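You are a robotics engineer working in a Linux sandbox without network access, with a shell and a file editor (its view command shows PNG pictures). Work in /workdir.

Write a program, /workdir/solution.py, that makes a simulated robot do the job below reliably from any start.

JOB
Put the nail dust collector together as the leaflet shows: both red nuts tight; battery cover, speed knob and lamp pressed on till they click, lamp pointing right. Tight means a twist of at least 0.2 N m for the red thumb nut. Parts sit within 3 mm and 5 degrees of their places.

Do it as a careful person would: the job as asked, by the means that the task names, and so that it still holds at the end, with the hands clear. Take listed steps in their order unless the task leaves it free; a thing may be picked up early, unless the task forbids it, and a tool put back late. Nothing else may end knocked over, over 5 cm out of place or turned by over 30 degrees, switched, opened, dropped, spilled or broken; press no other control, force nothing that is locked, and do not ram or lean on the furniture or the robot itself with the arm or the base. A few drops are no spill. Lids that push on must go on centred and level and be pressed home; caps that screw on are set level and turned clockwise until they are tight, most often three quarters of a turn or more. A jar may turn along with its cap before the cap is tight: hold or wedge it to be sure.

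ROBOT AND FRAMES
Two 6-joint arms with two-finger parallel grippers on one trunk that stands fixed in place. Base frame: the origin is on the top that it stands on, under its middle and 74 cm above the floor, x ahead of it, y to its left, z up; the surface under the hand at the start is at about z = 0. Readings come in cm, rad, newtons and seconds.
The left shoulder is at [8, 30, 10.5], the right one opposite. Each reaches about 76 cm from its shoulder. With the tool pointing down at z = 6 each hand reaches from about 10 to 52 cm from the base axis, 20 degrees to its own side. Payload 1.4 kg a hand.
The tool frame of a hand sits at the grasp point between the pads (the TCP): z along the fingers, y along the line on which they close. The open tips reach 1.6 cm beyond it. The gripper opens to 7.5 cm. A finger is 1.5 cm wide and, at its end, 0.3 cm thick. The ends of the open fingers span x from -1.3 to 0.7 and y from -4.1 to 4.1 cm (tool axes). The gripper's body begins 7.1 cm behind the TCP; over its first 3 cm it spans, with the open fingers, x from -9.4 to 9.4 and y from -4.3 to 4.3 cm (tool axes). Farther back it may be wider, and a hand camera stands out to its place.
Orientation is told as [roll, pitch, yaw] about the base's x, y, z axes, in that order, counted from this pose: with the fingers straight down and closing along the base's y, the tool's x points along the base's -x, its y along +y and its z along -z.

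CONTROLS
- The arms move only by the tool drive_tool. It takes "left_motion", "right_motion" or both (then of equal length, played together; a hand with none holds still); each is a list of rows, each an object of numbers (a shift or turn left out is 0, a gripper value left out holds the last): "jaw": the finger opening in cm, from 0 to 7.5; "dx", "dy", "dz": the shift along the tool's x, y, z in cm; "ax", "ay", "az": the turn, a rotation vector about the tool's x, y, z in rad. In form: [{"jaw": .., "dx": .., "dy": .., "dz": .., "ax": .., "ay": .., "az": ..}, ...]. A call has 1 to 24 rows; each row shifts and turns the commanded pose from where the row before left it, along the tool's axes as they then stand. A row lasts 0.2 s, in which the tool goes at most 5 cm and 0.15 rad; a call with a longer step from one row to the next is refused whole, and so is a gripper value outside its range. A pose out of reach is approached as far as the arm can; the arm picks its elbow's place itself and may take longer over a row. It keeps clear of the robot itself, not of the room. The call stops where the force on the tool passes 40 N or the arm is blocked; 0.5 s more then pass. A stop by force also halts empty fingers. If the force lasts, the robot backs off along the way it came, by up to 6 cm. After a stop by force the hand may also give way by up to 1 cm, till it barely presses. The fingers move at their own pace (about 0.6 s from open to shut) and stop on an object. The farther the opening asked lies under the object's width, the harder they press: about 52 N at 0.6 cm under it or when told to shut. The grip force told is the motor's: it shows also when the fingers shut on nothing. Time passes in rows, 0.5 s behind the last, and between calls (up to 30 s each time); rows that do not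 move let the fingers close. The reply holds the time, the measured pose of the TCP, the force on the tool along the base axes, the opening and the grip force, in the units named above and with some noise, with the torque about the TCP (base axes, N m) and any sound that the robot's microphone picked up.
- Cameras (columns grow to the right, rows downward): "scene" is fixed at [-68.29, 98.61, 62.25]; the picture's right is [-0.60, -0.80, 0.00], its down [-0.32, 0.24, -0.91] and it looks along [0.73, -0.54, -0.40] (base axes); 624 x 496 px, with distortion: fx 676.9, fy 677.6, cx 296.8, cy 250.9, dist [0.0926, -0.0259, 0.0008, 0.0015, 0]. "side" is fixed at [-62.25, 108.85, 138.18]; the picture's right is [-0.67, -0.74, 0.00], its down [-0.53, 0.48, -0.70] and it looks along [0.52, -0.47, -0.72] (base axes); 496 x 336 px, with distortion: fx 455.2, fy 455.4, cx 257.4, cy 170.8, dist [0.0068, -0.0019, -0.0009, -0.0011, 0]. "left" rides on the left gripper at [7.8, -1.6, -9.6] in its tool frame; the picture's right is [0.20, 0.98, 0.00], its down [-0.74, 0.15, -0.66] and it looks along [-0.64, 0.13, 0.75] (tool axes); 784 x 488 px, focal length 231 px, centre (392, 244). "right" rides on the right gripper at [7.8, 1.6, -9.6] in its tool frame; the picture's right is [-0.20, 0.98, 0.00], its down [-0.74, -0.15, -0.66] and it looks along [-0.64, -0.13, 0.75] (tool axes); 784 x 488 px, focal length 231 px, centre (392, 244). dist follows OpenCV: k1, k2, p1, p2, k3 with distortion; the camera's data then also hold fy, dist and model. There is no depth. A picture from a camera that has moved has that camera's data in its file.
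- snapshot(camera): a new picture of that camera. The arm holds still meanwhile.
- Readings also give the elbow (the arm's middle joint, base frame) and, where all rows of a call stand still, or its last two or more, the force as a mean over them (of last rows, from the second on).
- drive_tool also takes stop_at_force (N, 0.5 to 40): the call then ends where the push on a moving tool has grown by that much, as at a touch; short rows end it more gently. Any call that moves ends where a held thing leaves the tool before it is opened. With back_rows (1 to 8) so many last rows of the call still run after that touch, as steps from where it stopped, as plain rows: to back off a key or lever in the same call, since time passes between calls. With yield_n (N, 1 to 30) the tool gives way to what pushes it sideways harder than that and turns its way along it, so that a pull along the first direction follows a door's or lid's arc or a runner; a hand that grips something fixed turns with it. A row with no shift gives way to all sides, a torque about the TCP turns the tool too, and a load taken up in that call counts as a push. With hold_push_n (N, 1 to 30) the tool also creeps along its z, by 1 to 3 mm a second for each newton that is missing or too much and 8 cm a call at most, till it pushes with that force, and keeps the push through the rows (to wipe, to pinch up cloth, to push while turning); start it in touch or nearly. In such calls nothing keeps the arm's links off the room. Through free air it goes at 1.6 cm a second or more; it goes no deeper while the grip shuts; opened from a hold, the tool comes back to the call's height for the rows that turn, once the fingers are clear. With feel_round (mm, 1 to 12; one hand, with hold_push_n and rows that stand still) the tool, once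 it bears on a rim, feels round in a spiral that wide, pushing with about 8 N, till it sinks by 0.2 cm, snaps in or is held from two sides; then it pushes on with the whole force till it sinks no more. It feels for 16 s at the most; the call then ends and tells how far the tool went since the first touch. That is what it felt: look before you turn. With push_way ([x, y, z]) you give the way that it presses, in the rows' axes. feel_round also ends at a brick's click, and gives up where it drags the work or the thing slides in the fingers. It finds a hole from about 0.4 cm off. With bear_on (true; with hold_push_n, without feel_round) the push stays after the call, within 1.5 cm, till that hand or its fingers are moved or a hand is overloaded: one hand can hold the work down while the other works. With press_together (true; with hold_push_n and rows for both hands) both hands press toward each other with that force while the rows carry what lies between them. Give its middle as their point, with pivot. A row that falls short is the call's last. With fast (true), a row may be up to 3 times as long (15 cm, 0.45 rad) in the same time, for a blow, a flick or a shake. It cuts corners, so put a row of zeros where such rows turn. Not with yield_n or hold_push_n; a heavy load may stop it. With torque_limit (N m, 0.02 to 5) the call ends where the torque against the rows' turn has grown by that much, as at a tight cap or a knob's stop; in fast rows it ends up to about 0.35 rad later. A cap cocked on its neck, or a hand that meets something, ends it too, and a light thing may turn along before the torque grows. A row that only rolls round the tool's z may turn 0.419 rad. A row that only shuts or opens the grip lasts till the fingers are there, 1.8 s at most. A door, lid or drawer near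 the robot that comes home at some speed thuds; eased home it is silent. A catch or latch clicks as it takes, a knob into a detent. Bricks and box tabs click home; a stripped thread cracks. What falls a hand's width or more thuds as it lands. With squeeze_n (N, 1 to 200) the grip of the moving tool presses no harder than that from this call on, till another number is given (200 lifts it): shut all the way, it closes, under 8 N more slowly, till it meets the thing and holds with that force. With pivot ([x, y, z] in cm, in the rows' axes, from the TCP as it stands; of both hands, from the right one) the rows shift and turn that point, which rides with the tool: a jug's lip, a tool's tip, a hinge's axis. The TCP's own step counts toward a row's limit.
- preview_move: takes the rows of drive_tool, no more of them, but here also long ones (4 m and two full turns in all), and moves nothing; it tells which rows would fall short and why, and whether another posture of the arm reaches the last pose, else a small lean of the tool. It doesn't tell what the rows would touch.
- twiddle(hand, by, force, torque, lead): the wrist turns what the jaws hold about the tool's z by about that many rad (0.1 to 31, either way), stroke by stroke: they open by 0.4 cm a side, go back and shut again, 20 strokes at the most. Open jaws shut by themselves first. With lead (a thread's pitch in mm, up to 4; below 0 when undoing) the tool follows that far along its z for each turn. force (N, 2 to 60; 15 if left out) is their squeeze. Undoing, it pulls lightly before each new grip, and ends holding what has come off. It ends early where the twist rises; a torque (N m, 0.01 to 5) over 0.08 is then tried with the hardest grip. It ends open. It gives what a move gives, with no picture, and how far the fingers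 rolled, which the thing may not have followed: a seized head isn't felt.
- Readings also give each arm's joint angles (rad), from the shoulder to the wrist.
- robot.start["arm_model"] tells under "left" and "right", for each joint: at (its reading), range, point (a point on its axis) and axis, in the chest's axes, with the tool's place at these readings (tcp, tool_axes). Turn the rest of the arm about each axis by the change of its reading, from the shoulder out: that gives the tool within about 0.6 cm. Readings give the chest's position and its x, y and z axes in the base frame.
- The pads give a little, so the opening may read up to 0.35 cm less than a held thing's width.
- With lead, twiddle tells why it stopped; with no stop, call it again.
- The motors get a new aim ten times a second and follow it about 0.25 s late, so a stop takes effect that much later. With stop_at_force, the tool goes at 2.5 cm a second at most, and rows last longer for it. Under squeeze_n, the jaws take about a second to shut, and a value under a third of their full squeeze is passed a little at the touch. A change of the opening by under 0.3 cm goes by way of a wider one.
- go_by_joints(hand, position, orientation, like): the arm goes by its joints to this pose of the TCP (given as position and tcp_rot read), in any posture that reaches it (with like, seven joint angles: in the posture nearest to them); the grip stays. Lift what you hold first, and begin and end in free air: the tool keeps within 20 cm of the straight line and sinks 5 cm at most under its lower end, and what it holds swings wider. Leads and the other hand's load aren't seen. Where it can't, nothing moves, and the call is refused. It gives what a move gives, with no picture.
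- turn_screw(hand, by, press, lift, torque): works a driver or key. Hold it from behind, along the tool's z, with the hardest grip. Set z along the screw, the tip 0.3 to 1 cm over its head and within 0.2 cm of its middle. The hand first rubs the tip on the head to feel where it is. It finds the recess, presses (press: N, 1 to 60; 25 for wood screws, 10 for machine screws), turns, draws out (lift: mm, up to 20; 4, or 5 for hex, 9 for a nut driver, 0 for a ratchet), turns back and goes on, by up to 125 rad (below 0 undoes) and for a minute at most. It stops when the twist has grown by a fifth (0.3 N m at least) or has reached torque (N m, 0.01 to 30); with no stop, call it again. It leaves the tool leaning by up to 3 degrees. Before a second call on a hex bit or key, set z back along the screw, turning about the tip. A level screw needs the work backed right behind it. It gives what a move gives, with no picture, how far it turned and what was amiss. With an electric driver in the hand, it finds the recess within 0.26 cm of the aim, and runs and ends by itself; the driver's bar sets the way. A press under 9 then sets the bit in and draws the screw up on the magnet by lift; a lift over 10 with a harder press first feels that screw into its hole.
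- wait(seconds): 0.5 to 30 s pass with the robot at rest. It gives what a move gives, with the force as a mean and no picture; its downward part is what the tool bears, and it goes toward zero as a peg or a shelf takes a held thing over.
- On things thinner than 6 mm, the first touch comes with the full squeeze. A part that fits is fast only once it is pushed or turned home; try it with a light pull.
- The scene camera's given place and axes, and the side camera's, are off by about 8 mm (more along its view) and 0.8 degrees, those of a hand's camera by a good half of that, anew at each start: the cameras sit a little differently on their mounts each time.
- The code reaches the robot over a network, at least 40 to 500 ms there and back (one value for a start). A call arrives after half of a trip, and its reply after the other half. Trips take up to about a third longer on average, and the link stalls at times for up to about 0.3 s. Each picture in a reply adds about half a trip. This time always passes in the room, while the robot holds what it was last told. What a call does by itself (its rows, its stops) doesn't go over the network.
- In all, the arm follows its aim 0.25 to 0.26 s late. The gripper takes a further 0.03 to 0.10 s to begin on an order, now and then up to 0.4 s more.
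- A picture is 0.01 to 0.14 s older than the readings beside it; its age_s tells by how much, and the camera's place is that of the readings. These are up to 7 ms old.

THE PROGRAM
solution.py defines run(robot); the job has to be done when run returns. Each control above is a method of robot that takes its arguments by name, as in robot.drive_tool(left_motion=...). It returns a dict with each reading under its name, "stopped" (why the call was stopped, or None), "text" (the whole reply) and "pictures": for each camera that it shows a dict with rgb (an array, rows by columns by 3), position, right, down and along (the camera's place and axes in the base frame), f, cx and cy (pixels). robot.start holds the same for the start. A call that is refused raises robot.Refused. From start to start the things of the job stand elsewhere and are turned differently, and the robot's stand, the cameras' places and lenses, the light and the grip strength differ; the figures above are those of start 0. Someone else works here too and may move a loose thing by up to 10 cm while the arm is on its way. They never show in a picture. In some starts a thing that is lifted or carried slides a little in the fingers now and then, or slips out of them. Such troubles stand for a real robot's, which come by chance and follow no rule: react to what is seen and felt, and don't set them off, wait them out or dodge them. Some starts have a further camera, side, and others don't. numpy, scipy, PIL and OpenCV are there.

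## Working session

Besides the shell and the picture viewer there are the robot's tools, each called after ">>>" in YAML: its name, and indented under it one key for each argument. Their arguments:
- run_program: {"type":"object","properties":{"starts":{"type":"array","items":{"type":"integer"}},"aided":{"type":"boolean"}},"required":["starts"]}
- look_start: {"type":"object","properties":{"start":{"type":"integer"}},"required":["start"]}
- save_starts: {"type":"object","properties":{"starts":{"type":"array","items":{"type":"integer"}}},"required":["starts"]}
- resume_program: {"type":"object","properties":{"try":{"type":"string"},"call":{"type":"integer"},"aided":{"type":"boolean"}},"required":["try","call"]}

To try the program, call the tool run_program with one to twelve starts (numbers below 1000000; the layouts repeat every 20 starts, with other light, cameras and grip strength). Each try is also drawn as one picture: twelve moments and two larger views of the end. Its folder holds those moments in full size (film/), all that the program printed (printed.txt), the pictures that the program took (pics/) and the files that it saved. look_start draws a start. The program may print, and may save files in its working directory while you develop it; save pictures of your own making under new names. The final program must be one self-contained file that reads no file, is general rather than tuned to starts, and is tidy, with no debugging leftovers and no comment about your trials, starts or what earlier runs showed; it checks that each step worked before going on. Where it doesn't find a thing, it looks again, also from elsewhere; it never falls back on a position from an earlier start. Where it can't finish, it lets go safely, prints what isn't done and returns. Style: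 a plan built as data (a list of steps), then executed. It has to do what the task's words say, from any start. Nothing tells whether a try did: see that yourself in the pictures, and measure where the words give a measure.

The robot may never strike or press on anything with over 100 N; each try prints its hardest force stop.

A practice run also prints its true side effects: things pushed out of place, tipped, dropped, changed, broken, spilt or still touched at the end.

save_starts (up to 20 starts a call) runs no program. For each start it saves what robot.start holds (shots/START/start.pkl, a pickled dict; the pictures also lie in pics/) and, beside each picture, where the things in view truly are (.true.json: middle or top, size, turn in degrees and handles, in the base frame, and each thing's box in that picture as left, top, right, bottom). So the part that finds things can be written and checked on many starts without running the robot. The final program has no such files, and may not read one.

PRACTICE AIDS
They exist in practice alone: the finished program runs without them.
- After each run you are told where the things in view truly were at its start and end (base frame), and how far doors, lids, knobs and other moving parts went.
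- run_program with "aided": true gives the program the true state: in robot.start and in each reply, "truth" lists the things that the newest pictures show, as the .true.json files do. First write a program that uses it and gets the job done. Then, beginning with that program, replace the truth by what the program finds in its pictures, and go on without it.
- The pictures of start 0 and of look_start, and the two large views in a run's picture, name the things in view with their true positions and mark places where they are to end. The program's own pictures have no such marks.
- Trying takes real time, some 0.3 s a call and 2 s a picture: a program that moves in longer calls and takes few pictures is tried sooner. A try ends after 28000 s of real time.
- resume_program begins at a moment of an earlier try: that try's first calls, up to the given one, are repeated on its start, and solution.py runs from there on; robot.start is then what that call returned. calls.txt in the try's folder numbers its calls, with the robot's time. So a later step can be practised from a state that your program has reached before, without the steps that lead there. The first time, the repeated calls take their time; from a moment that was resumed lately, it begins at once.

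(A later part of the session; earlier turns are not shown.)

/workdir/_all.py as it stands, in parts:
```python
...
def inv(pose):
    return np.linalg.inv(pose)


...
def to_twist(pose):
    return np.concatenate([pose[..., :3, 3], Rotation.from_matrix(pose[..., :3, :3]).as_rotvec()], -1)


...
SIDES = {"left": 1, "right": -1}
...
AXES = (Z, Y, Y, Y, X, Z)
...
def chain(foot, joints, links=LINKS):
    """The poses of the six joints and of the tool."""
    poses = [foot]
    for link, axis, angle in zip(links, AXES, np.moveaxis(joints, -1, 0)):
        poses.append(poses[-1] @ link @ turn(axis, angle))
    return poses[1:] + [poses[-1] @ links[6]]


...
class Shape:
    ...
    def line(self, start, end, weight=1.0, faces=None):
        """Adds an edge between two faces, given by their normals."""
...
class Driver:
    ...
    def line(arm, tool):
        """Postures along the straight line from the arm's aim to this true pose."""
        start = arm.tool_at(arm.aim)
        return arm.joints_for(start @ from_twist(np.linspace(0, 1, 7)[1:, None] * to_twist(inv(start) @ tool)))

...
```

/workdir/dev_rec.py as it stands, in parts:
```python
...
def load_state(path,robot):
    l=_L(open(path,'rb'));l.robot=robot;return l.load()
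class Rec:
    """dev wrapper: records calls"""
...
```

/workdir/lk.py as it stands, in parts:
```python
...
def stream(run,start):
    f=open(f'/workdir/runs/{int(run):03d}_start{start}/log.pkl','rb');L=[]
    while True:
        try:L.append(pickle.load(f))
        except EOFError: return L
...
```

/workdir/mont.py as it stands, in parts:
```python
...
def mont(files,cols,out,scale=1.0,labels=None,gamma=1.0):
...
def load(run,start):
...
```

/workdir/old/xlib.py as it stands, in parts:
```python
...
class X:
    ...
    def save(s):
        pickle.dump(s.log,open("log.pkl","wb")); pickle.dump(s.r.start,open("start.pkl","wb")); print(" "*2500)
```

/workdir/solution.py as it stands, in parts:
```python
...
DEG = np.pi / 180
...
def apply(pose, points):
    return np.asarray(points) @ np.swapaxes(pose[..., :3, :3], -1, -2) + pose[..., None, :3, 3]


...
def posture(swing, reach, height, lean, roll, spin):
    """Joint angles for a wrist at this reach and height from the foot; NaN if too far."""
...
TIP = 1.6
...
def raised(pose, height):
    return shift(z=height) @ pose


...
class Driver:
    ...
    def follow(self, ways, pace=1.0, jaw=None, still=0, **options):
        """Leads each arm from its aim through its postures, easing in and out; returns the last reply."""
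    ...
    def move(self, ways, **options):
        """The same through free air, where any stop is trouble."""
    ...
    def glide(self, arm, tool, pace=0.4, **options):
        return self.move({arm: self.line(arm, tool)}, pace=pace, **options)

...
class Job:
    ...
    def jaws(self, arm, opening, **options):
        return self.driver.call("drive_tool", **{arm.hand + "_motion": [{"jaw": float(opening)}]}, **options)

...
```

>>> resume_program:
  try: "008_start10"
  call: 58
  aided: true

```text
start 10: the program ran to its end; ended at 127 s after 34 calls; force stops 0; side effects: none; picture: runs/009_start10/film.png
truly, at the start (base frame, cm): dust collector housing middle [26.4, -17.9, 4.8], turned -76.0 degrees; fan unit middle [22.1, -44.1, 2.0], turned 178.0 degrees; pleated filter middle [31.1, 12.6, 1.3], turned -168.0 degrees; metal grille middle [57.5, 13.1, 0.9], turned 165.0 degrees; battery pack middle [21.6, -67.6, 1.2], turned 177.0 degrees; dust brush middle [52.3, -65.6, 3.4], turned -10.0 degrees; wrist rest middle [57.0, -55.0, 1.7], turned -17.0 degrees; red thumb nut middle [31.4, -55.0, 0.8], turned 51.0 degrees; red thumb nut middle [47.9, -25.7, 0.8], turned -137.0 degrees; battery cover middle [39.5, -59.5, 0.9], turned -62.0 degrees; speed knob middle [7.4, -47.6, 0.9], turned -156.0 degrees; clip-on lamp middle [24.4, -58.2, 4.9], turned 88.0 degrees
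truly, at the end (base frame, cm): dust collector housing middle [26.4, -17.9, 4.8], turned -76.0 degrees; fan unit middle [24.0, -18.6, 3.3], turned -77.0 degrees; pleated filter middle [31.1, 12.6, 1.3], turned -168.0 degrees; metal grille middle [57.5, 13.1, 0.9], turned 165.0 degrees; battery pack middle [21.6, -67.6, 1.2], turned 177.0 degrees; dust brush middle [52.3, -65.6, 3.4], turned -10.0 degrees; wrist rest middle [57.0, -55.0, 1.7], turned -17.0 degrees; red thumb nut middle [31.4, -55.0, 0.8], turned 51.0 degrees; red thumb nut middle [47.9, -25.7, 0.8], turned -137.0 degrees; battery cover middle [39.5, -59.5, 0.9], turned -62.0 degrees; speed knob middle [7.4, -47.6, 0.9], turned -156.0 degrees; clip-on lamp middle [24.4, -58.2, 4.9], turned 88.0 degrees; folded purple t-shirt middle [26.6, 72.3, 0.9], turned -91.0 degrees; dust collector leaflet middle [62.1, -20.0, 13.3], turned -90.0 degrees
 0.4, 2.5] [-0.17, 0.05, 0.07] g 3.47 51.2   ['left_mean force: [0.7, 0.49, 0.63]', 'right_mean force: [1.19, 0.91, 3.31]']
 look #82 nudge [-0.03  0.01 -0.02 -0.00 -0.12 -0.04]  fan 0.77/0.74/1179[ 0.02 -0.01  0.01 -0.04 -0.01  0.02]| housing 0.78/0.68/3855
   OFF [ 0.09  0.04  0.29  0.23  0.08 -0.21] lag [ 0.32  0.45  0.34 -0.52 -0.00  0.09]
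  #83 t119.8 r [ 23.70 -17.24   5.70] F [1.6, 1.6, 5.9] [-0.35, 0.04, 0.0] g 3.47 50.3   ['left_mean force: [0.76, 0.22, 0.76]', 'right_mean force: [2.01, 1.5, 5.59]']
 look #84 nudge [-0.06 -0.02 -0.07  0.01 -0.13 -0.02]  fan 0.77/0.61/1113[-0.03 -0.04  0.07  0.03  0.03 -0.03]| housing 0.75/0.70/3866
   OFF [ 0.12  0.02  0.31  0.25  0.12 -0.26] lag [ 0.28  0.70  0.70 -0.70  0.06  0.07]
  #85 t121.3 r [ 23.68 -17.20   5.66] F [1.0, -0.2, 9.3] [-0.09, 0.08, 0.02] g 3.47 51.1   ['left_mean force: [0.7, 0.82, 0.53]', 'right_mean force: [1.08, -0.38, 10.04]']
 look #86 nudge [-0.04 -0.03 -0.09 -0.06 -0.12 -0.02]  fan 0.77/0.63/1126[-0.00  0.00  0.03 -0.01 -0.06 -0.01]| housing 0.73/0.69/3854
   OFF [ 0.12  0.02  0.30  0.26  0.08 -0.27] lag [ 0.20  0.70  0.70 -0.70 -0.08  0.05]
  #87 t122.9 r [ 23.66 -17.18   5.62] F [0.7, -1.1, 14.4] [-0.15, 0.1, 0.01] g 3.47 50.8   ['left_mean force: [0.5, 0.04, 0.37]', 'right_mean force: [0.44, -1.6, 15.17]']
 look #88 nudge [-0.05 -0.04 -0.12 -0.04 -0.06 -0.02]  fan 0.77/0.58/1102[-0.01 -0.01  0.04  0.02 -0.00  0.02]| housing 0.76/0.70/3859
   OFF [ 0.11  0.03  0.30  0.47  0.09 -0.24] lag [ 0.26  0.70  0.70 -0.70 -0.09 -0.00]
  TRUE [('dust collector housing', [26.4, -17.9, 4.8], -76.0, 0, [0.0, 9.6], ''), ('fan unit', [24.0, -18.6, 3.3], -77.0, 0, [1.3, 5.3], '')]
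  #89 t124.8 r [ 23.67 -17.01   5.52] F [1.3, -0.1, 14.7] [-0.42, 0.08, -0.02] g 4.56 0.0   ['left_mean force: [0.8, 0.5, 0.45]', 'right_mean force: [0.95, -0.11, 13.91]']
 look #90 nudge [-0.00 -0.02 -0.09 -0.07  0.01 -0.05]  fan 0.76/0.69/1180[-0.19  0.10  0.11 -0.03  0.38  0.12]| housing 0.80/0.69/3874
   OFF [ 0.11  0.05  0.29  0.89  0.17 -0.23] lag [ 0.19  0.81  0.38 -0.08  0.25 -0.18]
  #91 t126.8 r [ 23.85 -16.95   8.39] F [2.9, 0.1, -0.6] [0.01, -0.02, -0.01] g 4.56 0.0   
 look #92 nudge [-0.03 -0.05  0.04 -0.08  0.03 -0.03]  fan 0.80/0.76/1149| housing 0.76/0.75/3853
   OFF [ 0.13  0.02  0.30  0.25  0.15 -0.20] lag [ 0.03 -0.44 -0.70  0.70  0.02 -0.20]
  TRUE [('dust collector housing', [26.4, -17.9, 4.8], -76.0, 0, [0.0, 9.6], ''), ('fan unit', [24.0, -18.6, 3.3], -77.0, 0, [1.3, 5.3], '')]
STATE fandone call 92
```

```bash
cd /workdir && cat runs/009_start10/printed.txt | sed "s/\['left_mean.*right_mean//" | grep -v look | cut -c1-200 | head -32; python lk.py 9 10 92,-92 3 240 190 500 400; cat runs/009_start10/calls.txt | tail -2
```

```text
   OFF [ 0.08  0.24  2.55  0.15 -0.06 -0.58] lag [-0.15  0.02 -0.02  0.20 -0.30 -0.70]
  #60 t101.5 r [ 23.65 -17.12   7.33] F [1.4, -0.8, -0.3] [-0.03, -0.01, 0.02] g 3.47 50.9   
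   OFF [ 0.02  0.02  1.90  0.10 -0.22 -0.46] lag [ 0.12 -0.14  0.13 -0.15 -0.03 -0.29]
  #62 t102.7 r [ 23.61 -17.16   7.24] F [0.4, -0.3, -1.1] [0.0, 0.04, -0.02] g 3.47 50.8   
  #63 t103.5 r [ 23.61 -17.13   7.14] F [1.6, 0.0, -1.1] [-0.01, 0.02, 0.0] g 3.47 50.9   
  #64 t104.5 r [ 23.57 -17.12   7.14] F [-0.9, -1.5, -2.7] [0.03, -0.05, -0.01] g 3.47 51.4   
  #65 t105.3 r [ 23.61 -17.14   7.12] F [-0.5, -0.9, -1.7] [0.02, -0.03, -0.02] g 3.47 50.6   
  #66 t106.2 r [ 23.61 -17.14   7.14] F [-0.5, 0.0, -1.3] [0.06, 0.0, -0.01] g 3.47 50.8   
  #67 t107.0 r [ 23.62 -17.18   7.16] F [0.1, -0.3, -1.4] [0.0, -0.04, -0.02] g 3.47 51.3   
  #68 t107.8 r [ 23.62 -17.18   7.16] F [0.3, 0.3, -1.7] [-0.01, -0.03, -0.05] g 3.47 51.2   
  #69 t108.6 r [ 23.63 -17.15   7.15] F [-0.5, 0.4, -1.0] [0.01, -0.01, 0.02] g 3.47 50.6   
   OFF [-0.00 -0.04  1.72 -0.11  0.10  0.22] lag [ 0.10 -0.02 -0.62  0.41 -0.27  0.05]
  #71 t110.2 r [ 23.65 -17.19   6.89] F [-0.3, -0.5, -0.1] [0.01, 0.06, 0.01] g 3.47 51.1    force: [-0.02, 0.8, 0.56]']
   OFF [-0.05 -0.01  1.45  0.13  0.06  0.01] lag [ 0.15  0.23 -0.25  0.17  0.05  0.03]
  #73 t111.8 r [ 23.70 -17.28   6.63] F [-0.4, 0.4, -0.9] [-0.01, 0.02, -0.02] g 3.47 51.6    force: [-0.05, 0.57, 0.09]']
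   OFF [ 0.07 -0.01  1.21  0.14  0.19 -0.02] lag [ 0.16  0.30 -0.21  0.18  0.06  0.12]
  #75 t113.4 r [ 23.73 -17.31   6.37] F [0.2, -0.6, -1.3] [-0.04, 0.03, -0.02] g 3.47 50.8    force: [-0.19, 0.79, 0.82]']
   OFF [ 0.11 -0.00  0.95  0.13  0.26 -0.12] lag [ 0.44  0.32 -0.09 -0.03  0.19  0.30]
  #77 t115.0 r [ 23.68 -17.27   6.08] F [0.1, -0.2, 0.2] [-0.03, 0.0, 0.06] g 3.47 50.8    force: [0.87, 0.2, 0.47]']
   OFF [ 0.08  0.02  0.63  0.14  0.10 -0.19] lag [ 0.34  0.30 -0.07 -0.14  0.23  0.32]
  #79 t116.6 r [ 23.69 -17.27   5.74] F [-0.2, -0.2, -0.9] [-0.03, 0.01, 0.02] g 3.47 50.6    force: [0.26, 0.01, 0.23]']
   OFF [ 0.10  0.02  0.31  0.14  0.08 -0.23] lag [ 0.29  0.20 -0.11  0.08  0.05  0.10]
  #81 t118.2 r [ 23.72 -17.26   5.71] F [0.4, 0.4, 2.5] [-0.17, 0.05, 0.07] g 3.47 51.2    force: [1.19, 0.91, 3.31]']
   OFF [ 0.09  0.04  0.29  0.23  0.08 -0.21] lag [ 0.32  0.45  0.34 -0.52 -0.00  0.09]
  #83 t119.8 r [ 23.70 -17.24   5.70] F [1.6, 1.6, 5.9] [-0.35, 0.04, 0.0] g 3.47 50.3    force: [2.01, 1.5, 5.59]']
   OFF [ 0.12  0.02  0.31  0.25  0.12 -0.26] lag [ 0.28  0.70  0.70 -0.70  0.06  0.07]
  #85 t121.3 r [ 23.68 -17.20   5.66] F [1.0, -0.2, 9.3] [-0.09, 0.08, 0.02] g 3.47 51.1    force: [1.08, -0.38, 10.04]']
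   OFF [ 0.12  0.02  0.30  0.26  0.08 -0.27] lag [ 0.20  0.70  0.70 -0.70 -0.08  0.05]
  #87 t122.9 r [ 23.66 -17.18   5.62] F [0.7, -1.1, 14.4] [-0.15, 0.1, 0.01] g 3.47 50.8    force: [0.44, -1.6, 15.17]']
   OFF [ 0.11  0.03  0.30  0.47  0.09 -0.24] lag [ 0.26  0.70  0.70 -0.70 -0.09 -0.00]
  TRUE [('dust collector housing', [26.4, -17.9, 4.8], -76.0, 0, [0.0, 9.6], ''), ('fan unit', [24.0, -18.6, 3.3], -77.0, 0, [1.3, 5.3], '')]
  #89 t124.8 r [ 23.67 -17.01   5.52] F [1.3, -0.1, 14.7] [-0.42, 0.08, -0.02] g 4.56 0.0    force: [0.95, -0.11, 13.91]']
91 126.8 s drive_tool
92 126.9 s snapshot
```

View /workdir/v/a.png

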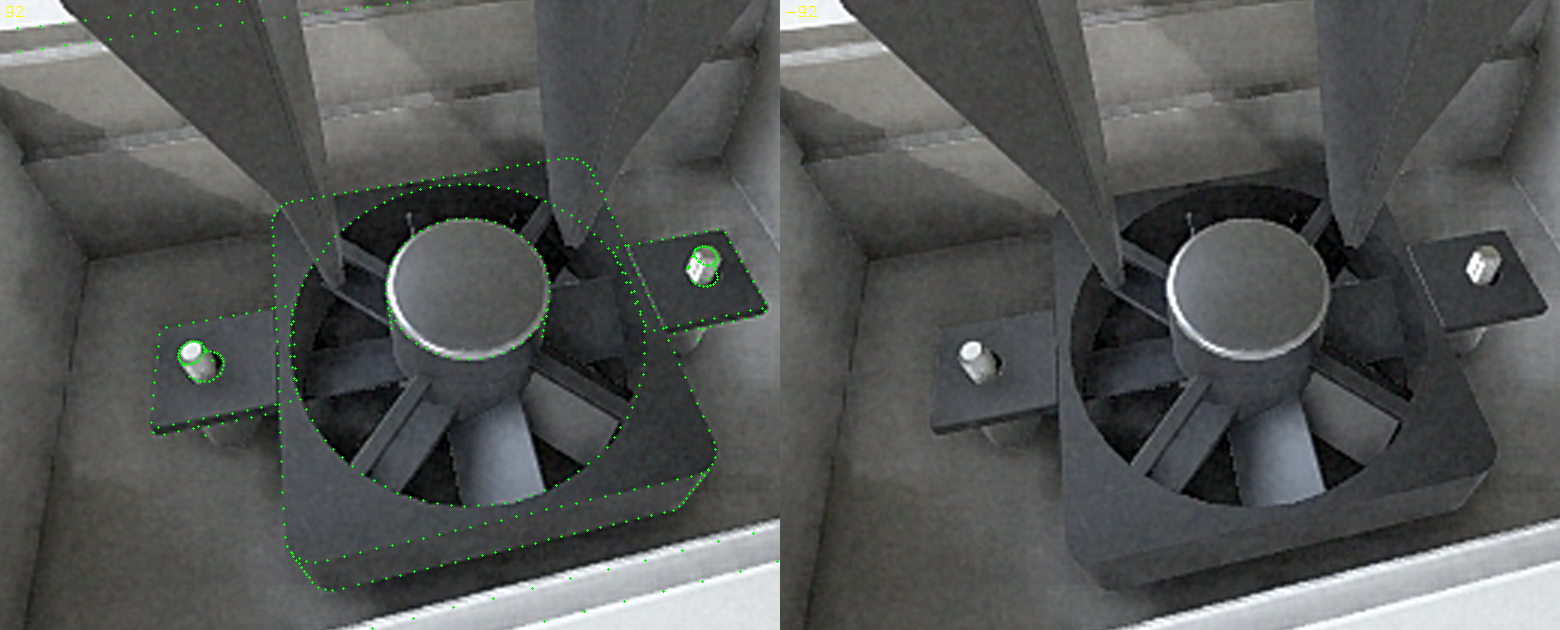

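```bash
cd /workdir && cat > x3.py <<'E'
def run(robot):
    R=Rec(robot);job=load_state('/workdir/runs/009_start10/fandone.pkl',R);R.n=92
    D=job.driver;l,r=job.arms
    D.glide(r,raised(r.pose,4))
    D.move({l:posture(0.3,45,15,0.3,0,0.5)})
    rg=np.random.default_rng(0);out=[];base={a:a.aim.copy() for a in job.arms};ph=rg.uniform(0,6,6);per=np.array([23,29,19,31,17,27])
    for i in range(150):
        d=0.8*DEG*np.arcsin(np.sin(ph+2*np.pi*i/per))/1.57 if i<90 else rg.normal(size=6)*.35*DEG
        D.follow({a:base[a]+d for a in job.arms},still=2*(i%2))
        out.append([[a.aim,a.joints] for a in job.arms])
    for i in range(10):
        D.follow({a:a.aim for a in job.arms});out.append([[a.aim,a.joints] for a in job.arms])
    np.save('h.npy',out);print(' '*2500)
E
cat src/*.py dev_rec.py x3.py > solution.py; python -c "import matplotlib; print('ok')"
```

```text
Traceback (most recent call last):
  File "<string>", line 1, in <module>
    import matplotlib; print('ok')
    ^^^^^^^^^^^^^^^^^
ModuleNotFoundError: No module named 'matplotlib'
```

>>> resume_program:
  try: "009_start10"
  call: 92
  aided: true

```text
start 10: the program ran to its end; ended at 299 s after 162 calls; force stops 0; side effects: none; picture: runs/010_start10/film.png
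truly, at the start (base frame, cm): dust collector housing middle [26.4, -17.9, 4.8], turned -76.0 degrees; fan unit middle [22.1, -44.1, 2.0], turned 178.0 degrees; pleated filter middle [31.1, 12.6, 1.3], turned -168.0 degrees; metal grille middle [57.5, 13.1, 0.9], turned 165.0 degrees; battery pack middle [21.6, -67.6, 1.2], turned 177.0 degrees; dust brush middle [52.3, -65.6, 3.4], turned -10.0 degrees; wrist rest middle [57.0, -55.0, 1.7], turned -17.0 degrees; red thumb nut middle [31.4, -55.0, 0.8], turned 51.0 degrees; red thumb nut middle [47.9, -25.7, 0.8], turned -137.0 degrees; battery cover middle [39.5, -59.5, 0.9], turned -62.0 degrees; speed knob middle [7.4, -47.6, 0.9], turned -156.0 degrees; clip-on lamp middle [24.4, -58.2, 4.9], turned 88.0 degrees
truly, at the end (base frame, cm): dust collector housing middle [26.4, -17.9, 4.8], turned -76.0 degrees; fan unit middle [24.0, -18.6, 3.3], turned -77.0 degrees; pleated filter middle [31.1, 12.6, 1.3], turned -168.0 degrees; metal grille middle [57.5, 13.1, 0.9], turned 165.0 degrees; battery pack middle [21.6, -67.6, 1.2], turned 177.0 degrees; dust brush middle [52.3, -65.6, 3.4], turned -10.0 degrees; wrist rest middle [57.0, -55.0, 1.7], turned -17.0 degrees; red thumb nut middle [31.4, -55.0, 0.8], turned 51.0 degrees; red thumb nut middle [47.9, -25.7, 0.8], turned -137.0 degrees; battery cover middle [39.5, -59.5, 0.9], turned -62.0 degrees; speed knob middle [7.4, -47.6, 0.9], turned -156.0 degrees; clip-on lamp middle [24.4, -58.2, 4.9], turned 88.0 degrees; folded purple t-shirt middle [26.6, 72.3, 0.9], turned -91.0 degrees; dust collector leaflet middle [62.1, -20.0, 13.3], turned -90.0 degrees
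```

```bash
cd /workdir && cat > t8.py <<'E'
from dev import *
H=np.load(glob.glob(f'runs/{sys.argv[1]}_*/h.npy')[0])/DEG;ims=[]
for j in range(6):
  for a in range(2):
    c,q=H[:,a,0,j],H[:,a,1,j];m=c.mean();im=np.full((190,800,3),255,np.uint8)
    for y in(-.5,0,.5): cv2.line(im,(0,int(95-y*80)),(800,int(95-y*80)),(220,220,220))
    for v,col in((c,(255,120,0)),(q,(0,0,220))): cv2.polylines(im,[np.c_[np.arange(len(v))*800/len(v),95-(v-m)*80].astype(np.int32)],0,col,1,cv2.LINE_AA)
    im[-1]=0;ims.append(im)
mont(ims,2,'v/a.png')
E
python t8.py 010
```

```text
(no output)
```

View /workdir/v/a.png

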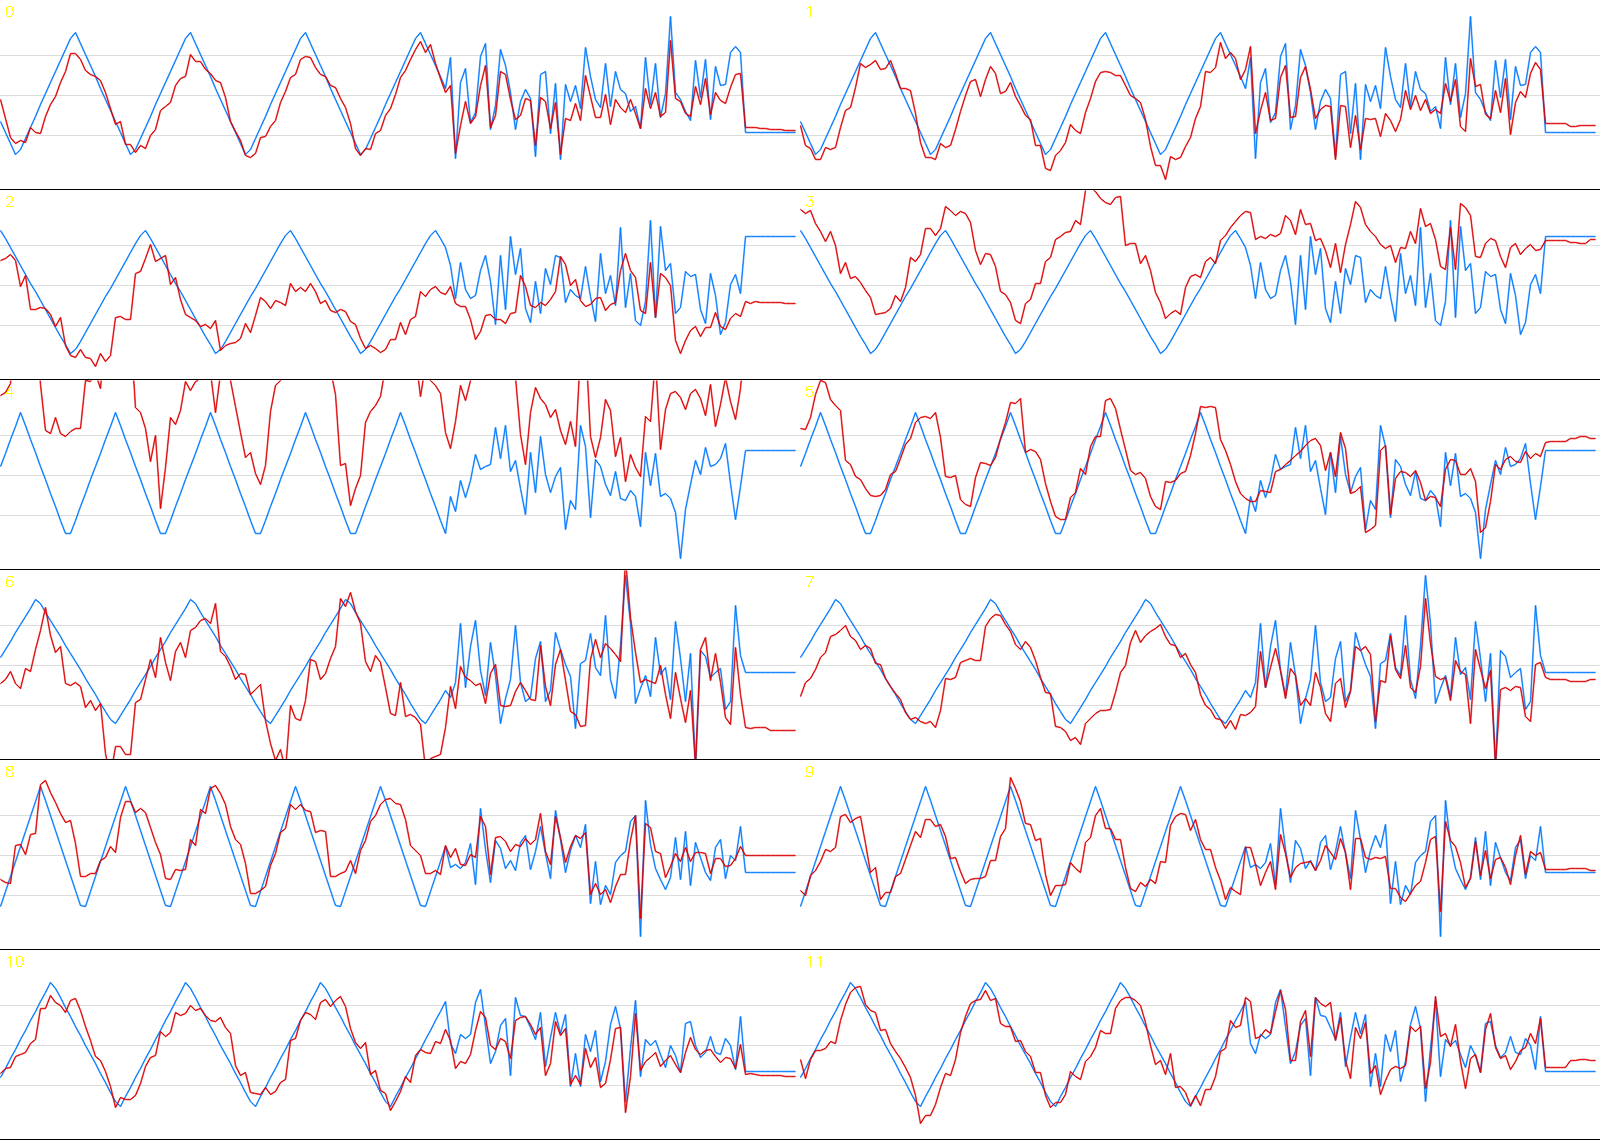

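```bash
cd /workdir && cat > t9.py <<'E'
from dev import *
H=np.load(glob.glob(f'runs/{sys.argv[1]}_*/h.npy')[0]);ims=[]
for a in range(2):
  for d in (0,.08,.15,.22):
    c,q=H[:,a,0],H[:,a,1];p=c.copy()
    for i in range(1,len(c)): p[i]=np.clip(p[i-1],c[i]-d*DEG,c[i]+d*DEG)
    P,Q=chain(np.eye(4),p)[-1],chain(np.eye(4),q)[-1]
    e=np.c_[(Q-P)[:,:3,3],to_twist(Q@inv(P))[:,3:]/DEG]
    de=np.diff(e,axis=0)
    print(a,d,'sd',e[:150].std(0),'step sd tri',de[:89].std(0),'rand',de[90:149].std(0))
    if d==.15:
      print('   ac',[np.round([np.corrcoef(e[:150-k,j],e[k:150,j])[0,1] for j in range(3)],1) for k in(1,2,4,8)], 'odd/even',de[:89:2,:3].std(),de[1:89:2,:3].std())
      for j in range(6):
        im=np.full((160,800,3),255,np.uint8);v=e[:,j]-e[:,j].mean()
        for y in(-.1,0,.1): cv2.line(im,(0,int(80-y*250)),(800,int(80-y*250)),(220,220,220))
        cv2.polylines(im,[np.c_[np.arange(len(v))*800/len(v),80-v*(250 if j<3 else 125)].astype(np.int32)],0,(0,0,200),1,cv2.LINE_AA);im[-1]=0;ims.append(im)
mont([ims[j+6*a] for j in range(6) for a in range(2)],2,'v/a.png')
E
python t9.py 010
```

```text
0 0 sd [ 0.09  0.15  0.20  0.23  0.29  0.22] step sd tri [ 0.06  0.07  0.12  0.15  0.17  0.15] rand [ 0.15  0.19  0.31  0.28  0.47  0.31]
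0 0.08 sd [ 0.07  0.11  0.17  0.18  0.23  0.16] step sd tri [ 0.06  0.07  0.12  0.14  0.16  0.14] rand [ 0.10  0.12  0.24  0.20  0.36  0.21]
0 0.15 sd [ 0.08  0.09  0.15  0.14  0.21  0.13] step sd tri [ 0.07  0.07  0.12  0.14  0.17  0.14] rand [ 0.08  0.09  0.20  0.15  0.31  0.15]
   ac [array([ 0.60,  0.60,  0.50]), array([ 0.40,  0.30,  0.30]), array([ 0.10,  0.10,  0.00]), array([-0.20, -0.10, -0.00])] odd/even 0.08783166584402666 0.08528135491756071
0 0.22 sd [ 0.10  0.09  0.14  0.13  0.22  0.14] step sd tri [ 0.07  0.07  0.12  0.13  0.17  0.14] rand [ 0.09  0.10  0.17  0.15  0.28  0.15]
1 0 sd [ 0.10  0.09  0.12  0.27  0.24  0.20] step sd tri [ 0.05  0.05  0.07  0.18  0.17  0.12] rand [ 0.14  0.12  0.13  0.31  0.37  0.32]
1 0.08 sd [ 0.08  0.07  0.09  0.20  0.19  0.15] step sd tri [ 0.05  0.05  0.06  0.17  0.15  0.11] rand [ 0.09  0.08  0.09  0.22  0.27  0.24]
1 0.15 sd [ 0.07  0.07  0.07  0.16  0.16  0.14] step sd tri [ 0.05  0.05  0.06  0.16  0.15  0.11] rand [ 0.07  0.06  0.07  0.19  0.22  0.21]
   ac [array([ 0.70,  0.60,  0.60]), array([ 0.50,  0.40,  0.30]), array([ 0.30,  0.30,  0.10]), array([ 0.20,  0.10,  0.00])] odd/even 0.057182739229485406 0.04628249965202311
1 0.22 sd [ 0.08  0.07  0.07  0.14  0.17  0.15] step sd tri [ 0.05  0.05  0.06  0.15  0.15  0.11] rand [ 0.08  0.07  0.06  0.20  0.20  0.21]
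```

View /workdir/v/a.png

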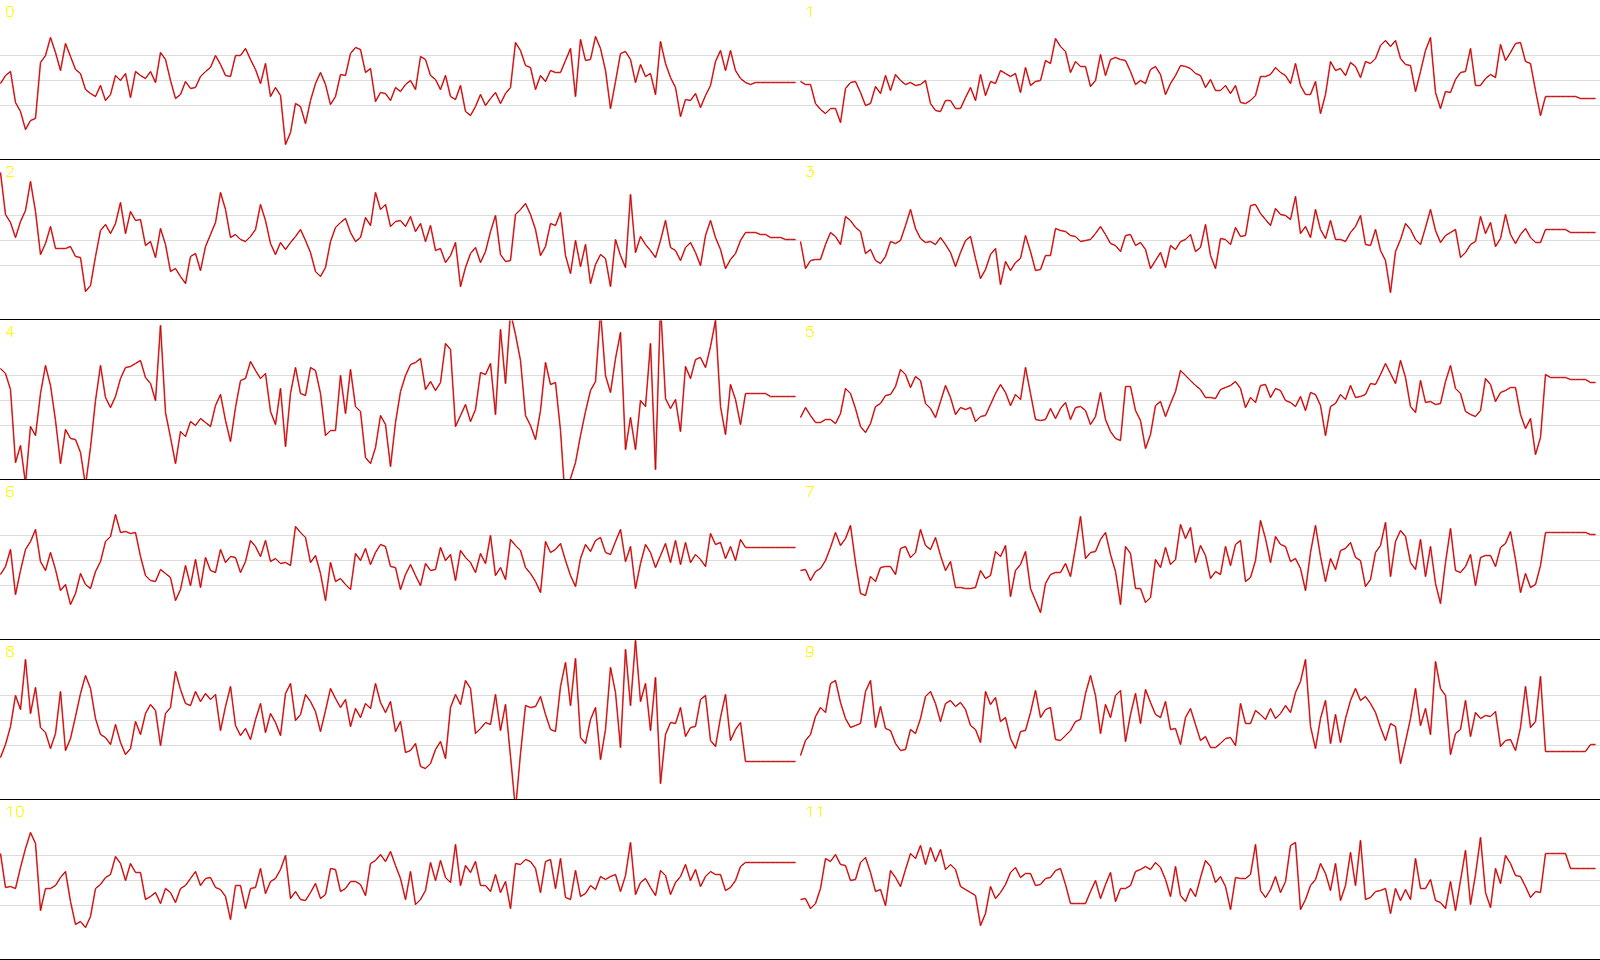

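```bash
cd /workdir && cat > t10.py <<'E'
from lk import *
H=np.load('runs/010_start10/h.npy');L=stream(10,10);R=[e[2] for e in L[3:]];print(len(R),len(H))
def jac(q):
    P=chain(np.eye(4),q);return np.array([np.r_[np.cross(p[:3,a],P[-1][:3,3]-p[:3,3])/100,p[:3,a]] for p,a in zip(P,AXES)]).T
for a,h in enumerate(SIDES):
    tau=np.array([jac(q).T@np.r_[r[h+'_force'],r[h+'_ft_torque']] for q,r in zip(H[:,a,1],R)]);lag=H[:,a,0]-H[:,a,1]
    for j in range(6):
        x,y=lag[:150,j],-tau[:150,j];r=np.corrcoef(x,y)[0,1];print(h,j,'r %.2f k %.1f .. %.1f'%(r,r*y.std()/x.std(),y.std()/x.std()/r),'tau sd %.3f mean %.2f'%(y.std(),y.mean()))
print(R[5]['text'])
E
python t10.py
```

```text
160 160
left 0 r 0.23 k 19.3 .. 371.9 tau sd 0.249 mean 0.03
left 1 r -0.11 k -11.9 .. -949.8 tau sd 0.601 mean -0.06
left 2 r 0.07 k 13.2 .. 2704.6 tau sd 1.198 mean -0.09
left 3 r 0.14 k 23.7 .. 1275.1 tau sd 0.931 mean -0.06
left 4 r 0.23 k 5.0 .. 94.2 tau sd 0.087 mean -0.02
left 5 r 0.20 k 5.6 .. 147.0 tau sd 0.091 mean 0.01
right 0 r 0.25 k 11.4 .. 180.9 tau sd 0.160 mean 0.01
right 1 r 0.06 k 2.8 .. 689.0 tau sd 0.188 mean -0.01
right 2 r 0.34 k 41.3 .. 355.8 tau sd 0.512 mean 0.02
right 3 r 0.16 k 14.5 .. 569.8 tau sd 0.315 mean 0.02
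right 4 r 0.09 k 2.8 .. 364.5 tau sd 0.119 mean -0.01
right 5 r 0.15 k 2.7 .. 111.0 tau sd 0.054 mean -0.00
t: 137.9
left_position: [48.79, 44.95, 7.18]
left_tcp_rot: [0.126, -0.225, -0.223]
left_force: [0.0, -0.4, 0.2]
left_mean force: [-1.56, -0.41, -1.54]
left_ft_torque: [0.0, -0.03, 0.02]
left_finger_gap: 7.5
left_gripper_force: 0.0
left_joint angles: [-0.29, 0.635, 0.0, 1.19, 1.059, 1.571, -0.499]
left_elbow: [22.91, 35.0, 31.8]
right_position: [23.71, -17.41, 11.55]
right_tcp_rot: [0.042, -0.077, 0.26]
right_force: [0.6, 0.0, 1.3]
right_mean force: [0.97, 0.0, -0.24]
right_ft_torque: [0.04, -0.02, 0.02]
right_finger_gap: 4.56
right_gripper_force: 0.0
right_joint angles: [0.546, -0.127, 0.0, 1.972, 1.211, 1.552, 0.286]
right_elbow: [4.8, -30.71, 36.7]
left joints allow a turn about the tool's z of: [1.571, -2.618]
right joints allow a turn about the tool's z of: [1.745, -2.443]
chest position: [0.01, -0.0, 10.49]
chest axes: [[1.0, 0.0, 0.0], [0.0, 1.0, 0.0], [0.0, 0.0, 1.0]]
```

```bash
cd /workdir && cat > x4.py <<'E'
def run(robot):
    R=Rec(robot);job=load_state('/workdir/runs/009_start10/fandone.pkl',R);R.n=92
    D=job.driver;l,r=job.arms;fan=job.parts['fan']
    job.jaws(r,0.5)
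    T=r.pose;T=raised(T,5.25-apply(T,[(0,0,TIP)])[0,2]);out=[]
    def go(q,**k):
        o=D.follow({r:q},**k);out.append(np.r_[r.aim,r.joints,r.force,r.torque]);print('    lag',(r.aim-r.joints)/DEG,'tip',apply(inv(T)@r.pose,[(0,0,TIP)])[0]-[0,0,TIP]);return o
    for h in (0.5,0,-.5,-1,-1.5,-2,-2.5): go(D.line(r,raised(T,h)),pace=.4)
    q=r.aim.copy();rg=np.random.default_rng(1)
    for i in range(25): go(q+rg.normal(size=6)*np.array([.5,.5,.5,1.5,1.5,1])*DEG)
    go(D.line(r,raised(T,1)),pace=.4);np.save('h.npy',out)
    print('stop_at_force')
    go(D.line(r,raised(T,-3)),pace=.1,stop_at_force=10);go(r.aim,still=2)
    go(D.line(r,raised(r.pose,2.5)),pace=.4)
    r.aim=r.joints;go(D.line(r,raised(T,.3)),pace=.4)
    print('hold push')
    o=go(r.aim,still=12,hold_push_n=20);print(o['text']);go(r.aim,still=2);r.aim=r.joints
    go(D.line(r,raised(r.pose,2.5)),pace=.4)
    r.aim=r.joints;go(D.line(r,raised(T,.3)),pace=.4)
    print('feel')
    o=go(r.aim,still=12,hold_push_n=15,feel_round=3);print(o['text']);go(r.aim,still=2);r.aim=r.joints
    go(D.line(r,raised(r.pose,2.5)),pace=.4)
    print(' '*2500)
E
cat src/*.py dev_rec.py x4.py > solution.py
```

```text
(no output)
```

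>>> resume_program:
  try: "009_start10"
  call: 92
  aided: true

```text
start 10: the program ran to its end; ended at 191 s after 45 calls; force stops 1, the hardest at 40 N; side effects: none; picture: runs/011_start10/film.png
truly, at the start (base frame, cm): dust collector housing middle [26.4, -17.9, 4.8], turned -76.0 degrees; fan unit middle [22.1, -44.1, 2.0], turned 178.0 degrees; pleated filter middle [31.1, 12.6, 1.3], turned -168.0 degrees; metal grille middle [57.5, 13.1, 0.9], turned 165.0 degrees; battery pack middle [21.6, -67.6, 1.2], turned 177.0 degrees; dust brush middle [52.3, -65.6, 3.4], turned -10.0 degrees; wrist rest middle [57.0, -55.0, 1.7], turned -17.0 degrees; red thumb nut middle [31.4, -55.0, 0.8], turned 51.0 degrees; red thumb nut middle [47.9, -25.7, 0.8], turned -137.0 degrees; battery cover middle [39.5, -59.5, 0.9], turned -62.0 degrees; speed knob middle [7.4, -47.6, 0.9], turned -156.0 degrees; clip-on lamp middle [24.4, -58.2, 4.9], turned 88.0 degrees
truly, at the end (base frame, cm): dust collector housing middle [26.4, -17.9, 4.8], turned -76.0 degrees; fan unit middle [24.0, -18.5, 2.9], turned -77.0 degrees; pleated filter middle [31.1, 12.6, 1.3], turned -168.0 degrees; metal grille middle [57.5, 13.1, 0.9], turned 165.0 degrees; battery pack middle [21.6, -67.6, 1.2], turned 177.0 degrees; dust brush middle [52.3, -65.6, 3.4], turned -10.0 degrees; wrist rest middle [57.0, -55.0, 1.7], turned -17.0 degrees; red thumb nut middle [31.4, -55.0, 0.8], turned 51.0 degrees; red thumb nut middle [47.9, -25.7, 0.8], turned -137.0 degrees; battery cover middle [39.5, -59.5, 0.9], turned -62.0 degrees; speed knob middle [7.4, -47.6, 0.9], turned -156.0 degrees; clip-on lamp middle [24.4, -58.2, 4.9], turned 88.0 degrees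; folded purple t-shirt middle [26.6, 72.3, 0.9], turned -91.0 degrees; dust collector leaflet middle [62.1, -20.0, 13.3], turned -90.0 degrees
```

```bash
cd /workdir && (head -15 runs/011_start10/printed.txt; sed -n '66,$p' runs/011_start10/printed.txt) | grep -v -E "^(left|chest|right_(joint|elbow|pos|tcp|f|grip))" | sed "s/'left_mean[^']*', //" | cut -c1-330; cat > t10.py <<'E'
from lk import *
H=np.load('runs/011_start10/h.npy')
def jac(q):
    P=chain(np.eye(4),q);return np.array([np.r_[np.cross(p[:3,a],P[-1][:3,3]-p[:3,3])/100,p[:3,a]] for p,a in zip(P,AXES)]).T
tau=np.array([jac(h[6:12]).T@h[12:] for h in H]);lag=H[:,:6]-H[:,6:12]
for j in range(6):
        x,y=lag[:,j],-tau[:,j];r=np.corrcoef(x,y)[0,1];print(j,'r %.2f k %.1f .. %.1f'%(r,r*y.std()/x.std(),y.std()/x.std()/r),'tau sd %.3f mean %.2f lag %.2f'%(y.std(),y.mean(),x.mean()/DEG))
E
python t10.py
```

```text
  #93 t128.0 r [ 23.89 -16.95   8.36] F [0.1, 0.7, -1.2] [0.05, -0.03, 0.01] g 0.56 0.1   ['right_mean force: [0.61, 0.03, -0.38]']
  #94 t128.9 r [ 23.96 -16.86   7.65] F [0.5, 0.2, 1.5] [-0.03, 0.03, 0.0] g 0.56 0.2   
    lag [-0.05  0.05 -0.04  0.29  0.01 -0.10] tip [-0.12  0.05 -0.48]
  #95 t129.7 r [ 23.88 -16.88   7.21] F [-0.1, -2.3, 5.8] [-0.09, 0.07, 0.04] g 0.56 0.0   
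    lag [-0.01  0.10  0.07 -0.02  0.06 -0.07] tip [-0.03  0.03 -0.06]
  #96 t130.6 r [ 23.88 -16.90   7.18] F [1.4, -0.2, 10.0] [-0.13, 0.1, 0.01] g 0.56 0.6   
    lag [ 0.07  0.36  0.95 -1.16  0.06 -0.02] tip [ 0.03  0.00 -0.02]
  #97 t131.4 r [ 23.85 -16.88   7.12] F [2.7, 0.0, 14.7] [-0.2, 0.23, 0.03] g 0.56 0.0   
    lag [-0.04  0.64  1.72 -2.32  0.04 -0.09] tip [ 0.04  0.00  0.04]
  #98 t132.3 r [ 23.81 -16.89   7.11] F [3.7, 0.9, 16.5] [-0.28, 0.25, 0.04] g 0.56 0.1   
    lag [-0.04  1.47  2.19 -3.16 -0.04 -0.15] tip [ 0.07 -0.00  0.07]
  #99 t133.1 r [ 23.80 -16.88   7.07] F [0.9, -1.3, 22.1] [-0.29, 0.24, 0.01] g 0.56 0.5   
    lag [ 0.00  1.92  2.90 -4.18  0.04 -0.12] tip [ 0.08  0.01  0.11]
  #100 t134.0 r [ 23.81 -16.93   7.01] F [0.6, -0.8, 25.4] [-0.36, 0.3, -0.04] g 0.56 0.5   
    lag [ 0.11  2.30  3.64 -5.29  0.03 -0.11] tip [ 0.10  0.00  0.17]
  #126 t156.8 r [ 23.83 -16.89   7.92] F [0.0, -0.6, -0.7] [0.01, -0.04, 0.02] g 0.56 0.0   ['stops so far: 1, the hardest at 40 N']
    lag [-0.13  0.03 -0.60  0.57 -0.02  0.21] tip [ 0.01  0.02 -0.76]
stop_at_force
  #127 t159.0 r [ 23.92 -16.83   6.87] F [1.0, 0.9, 0.5] [-0.06, 0.06, 0.02] g 0.53 0.0 {'stop_at_force': 10} stopped in row 8 (right hand): the force on the tool changed by as much as was asked; the commanded pose now lies on the row's line, as far along as the tool got ['stops so far: 1, the hardest at 40 N', "stopped in row 8
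    lag [ 0.00  0.00  0.00  0.00  0.00  0.00] tip [-0.03  0.05  0.29]
  #128 t160.3 r [ 23.93 -16.83   6.87] F [0.2, -0.2, 0.8] [-0.08, 0.03, 0.02] g 0.56 0.1   ['right_mean force: [0.2, 0.1, 0.44]', 'stops so far: 1, the hardest at 40 N']
    lag [ 0.00  0.03 -0.03  0.05 -0.02  0.00] tip [-0.05  0.05  0.29]
  #129 t161.7 r [ 23.87 -16.97   9.04] F [-1.6, 1.1, -2.6] [0.06, -0.06, -0.04] g 0.56 0.1   ['stops so far: 1, the hardest at 40 N']
    lag [ 0.17 -0.26 -0.64  0.41  0.04  0.04] tip [ 0.03  0.04 -1.89]
  #130 t163.2 r [ 24.06 -16.84   7.93] F [0.4, 1.3, 1.6] [-0.02, 0.06, -0.04] g 0.56 0.1   ['stops so far: 1, the hardest at 40 N']
    lag [-0.18  0.40  0.81 -0.59 -0.16 -0.16] tip [-0.18  0.05 -0.74]
hold push
  #131 t166.4 r [ 24.10 -16.73   6.70] F [0.5, -1.1, 21.4] [-0.29, 0.3, 0.01] g 0.56 0.1 {'hold_push_n': 20}  ['right_mean force: [0.42, -0.33, 15.75]', 'stops so far: 1, the hardest at 40 N']
    lag [-0.30 -0.06 -1.63  2.64 -0.08 -0.21] tip [-0.29  0.10  0.49]
t: 166.4
right_mean force: [0.42, -0.33, 15.75]
right joints allow a turn about the tool's z of: [1.745, -2.443]
stops so far: 1, the hardest at 40 N
  #132 t167.7 r [ 24.10 -16.73   6.70] F [0.9, -0.4, 21.1] [-0.28, 0.33, -0.01] g 0.56 0.0   ['right_mean force: [0.34, -0.45, 21.4]', 'stops so far: 1, the hardest at 40 N']
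    lag [-0.30 -0.06 -1.63  2.64 -0.08 -0.21] tip [-0.29  0.10  0.49]
  #133 t169.1 r [ 24.14 -16.67   6.91] F [-2.3, -1.4, -0.7] [0.05, 0.0, 0.01] g 0.56 0.0   ['stops so far: 1, the hardest at 40 N']
    lag [-0.16 -1.39 -4.16  5.17 -0.07 -0.18] tip [-0.35  0.15  0.27]
  #134 t169.9 r [ 24.02 -16.77   7.37] F [1.0, 0.1, -1.3] [0.02, -0.06, -0.03] g 0.56 0.1   ['stops so far: 1, the hardest at 40 N']
    lag [-0.07 -0.63  0.37  0.13 -0.09 -0.28] tip [-0.14  0.09 -0.22]
feel
  #135 t187.8 r [ 24.11 -16.66   6.77] F [-2.9, -3.7, 7.7] [-0.07, 0.07, 0.1] g 0.56 0.0 {'hold_push_n': 15, 'feel_round': 3}  ['right_mean force: [-0.1, -0.74, 10.07]', 'the right tool went since the first touch: [-0.02, 0.01, 0.0]', 'stops so far: 1, the hardest at 40 N']
    lag [-0.17 -0.29 -1.27  2.38 -0.20 -0.80] tip [-0.32  0.16  0.41]
t: 187.8
right_mean force: [-0.1, -0.74, 10.07]
right joints allow a turn about the tool's z of: [1.745, -2.618]
the right tool went since the first touch: [-0.02, 0.01, 0.0]
stops so far: 1, the hardest at 40 N
  #136 t189.0 r [ 24.09 -16.63   6.77] F [-0.6, -0.7, 9.7] [-0.09, 0.11, 0.1] g 0.56 0.0   ['right_mean force: [-0.78, -1.58, 9.77]', 'stops so far: 1, the hardest at 40 N']
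    lag [-0.26 -0.29 -1.27  2.38 -0.20 -0.78] tip [-0.31  0.19  0.41]
  #137 t190.5 r [ 24.07 -16.64   7.86] F [-0.9, -1.4, -0.8] [0.02, -0.01, -0.01] g 0.56 0.0   ['stops so far: 1, the hardest at 40 N']
    lag [-0.09 -1.36 -2.17  2.57  0.04  0.22] tip [-0.29  0.20 -0.70]
                                                                                                                                                                                                                                                                                                                                          
0 r 0.37 k 21.1 .. 157.5 tau sd 0.229 mean 0.17 lag 0.18
1 r 0.88 k 64.5 .. 83.0 tau sd 1.261 mean 3.25 lag 2.12
2 r 0.91 k 76.0 .. 92.6 tau sd 1.546 mean 3.81 lag 2.30
3 r 0.65 k 9.8 .. 22.9 tau sd 0.459 mean -0.55 lag -3.35
4 r 0.50 k 5.9 .. 23.0 tau sd 0.185 mean 0.06 lag 0.23
5 r 0.56 k 5.2 .. 16.4 tau sd 0.080 mean 0.02 lag 0.14
```

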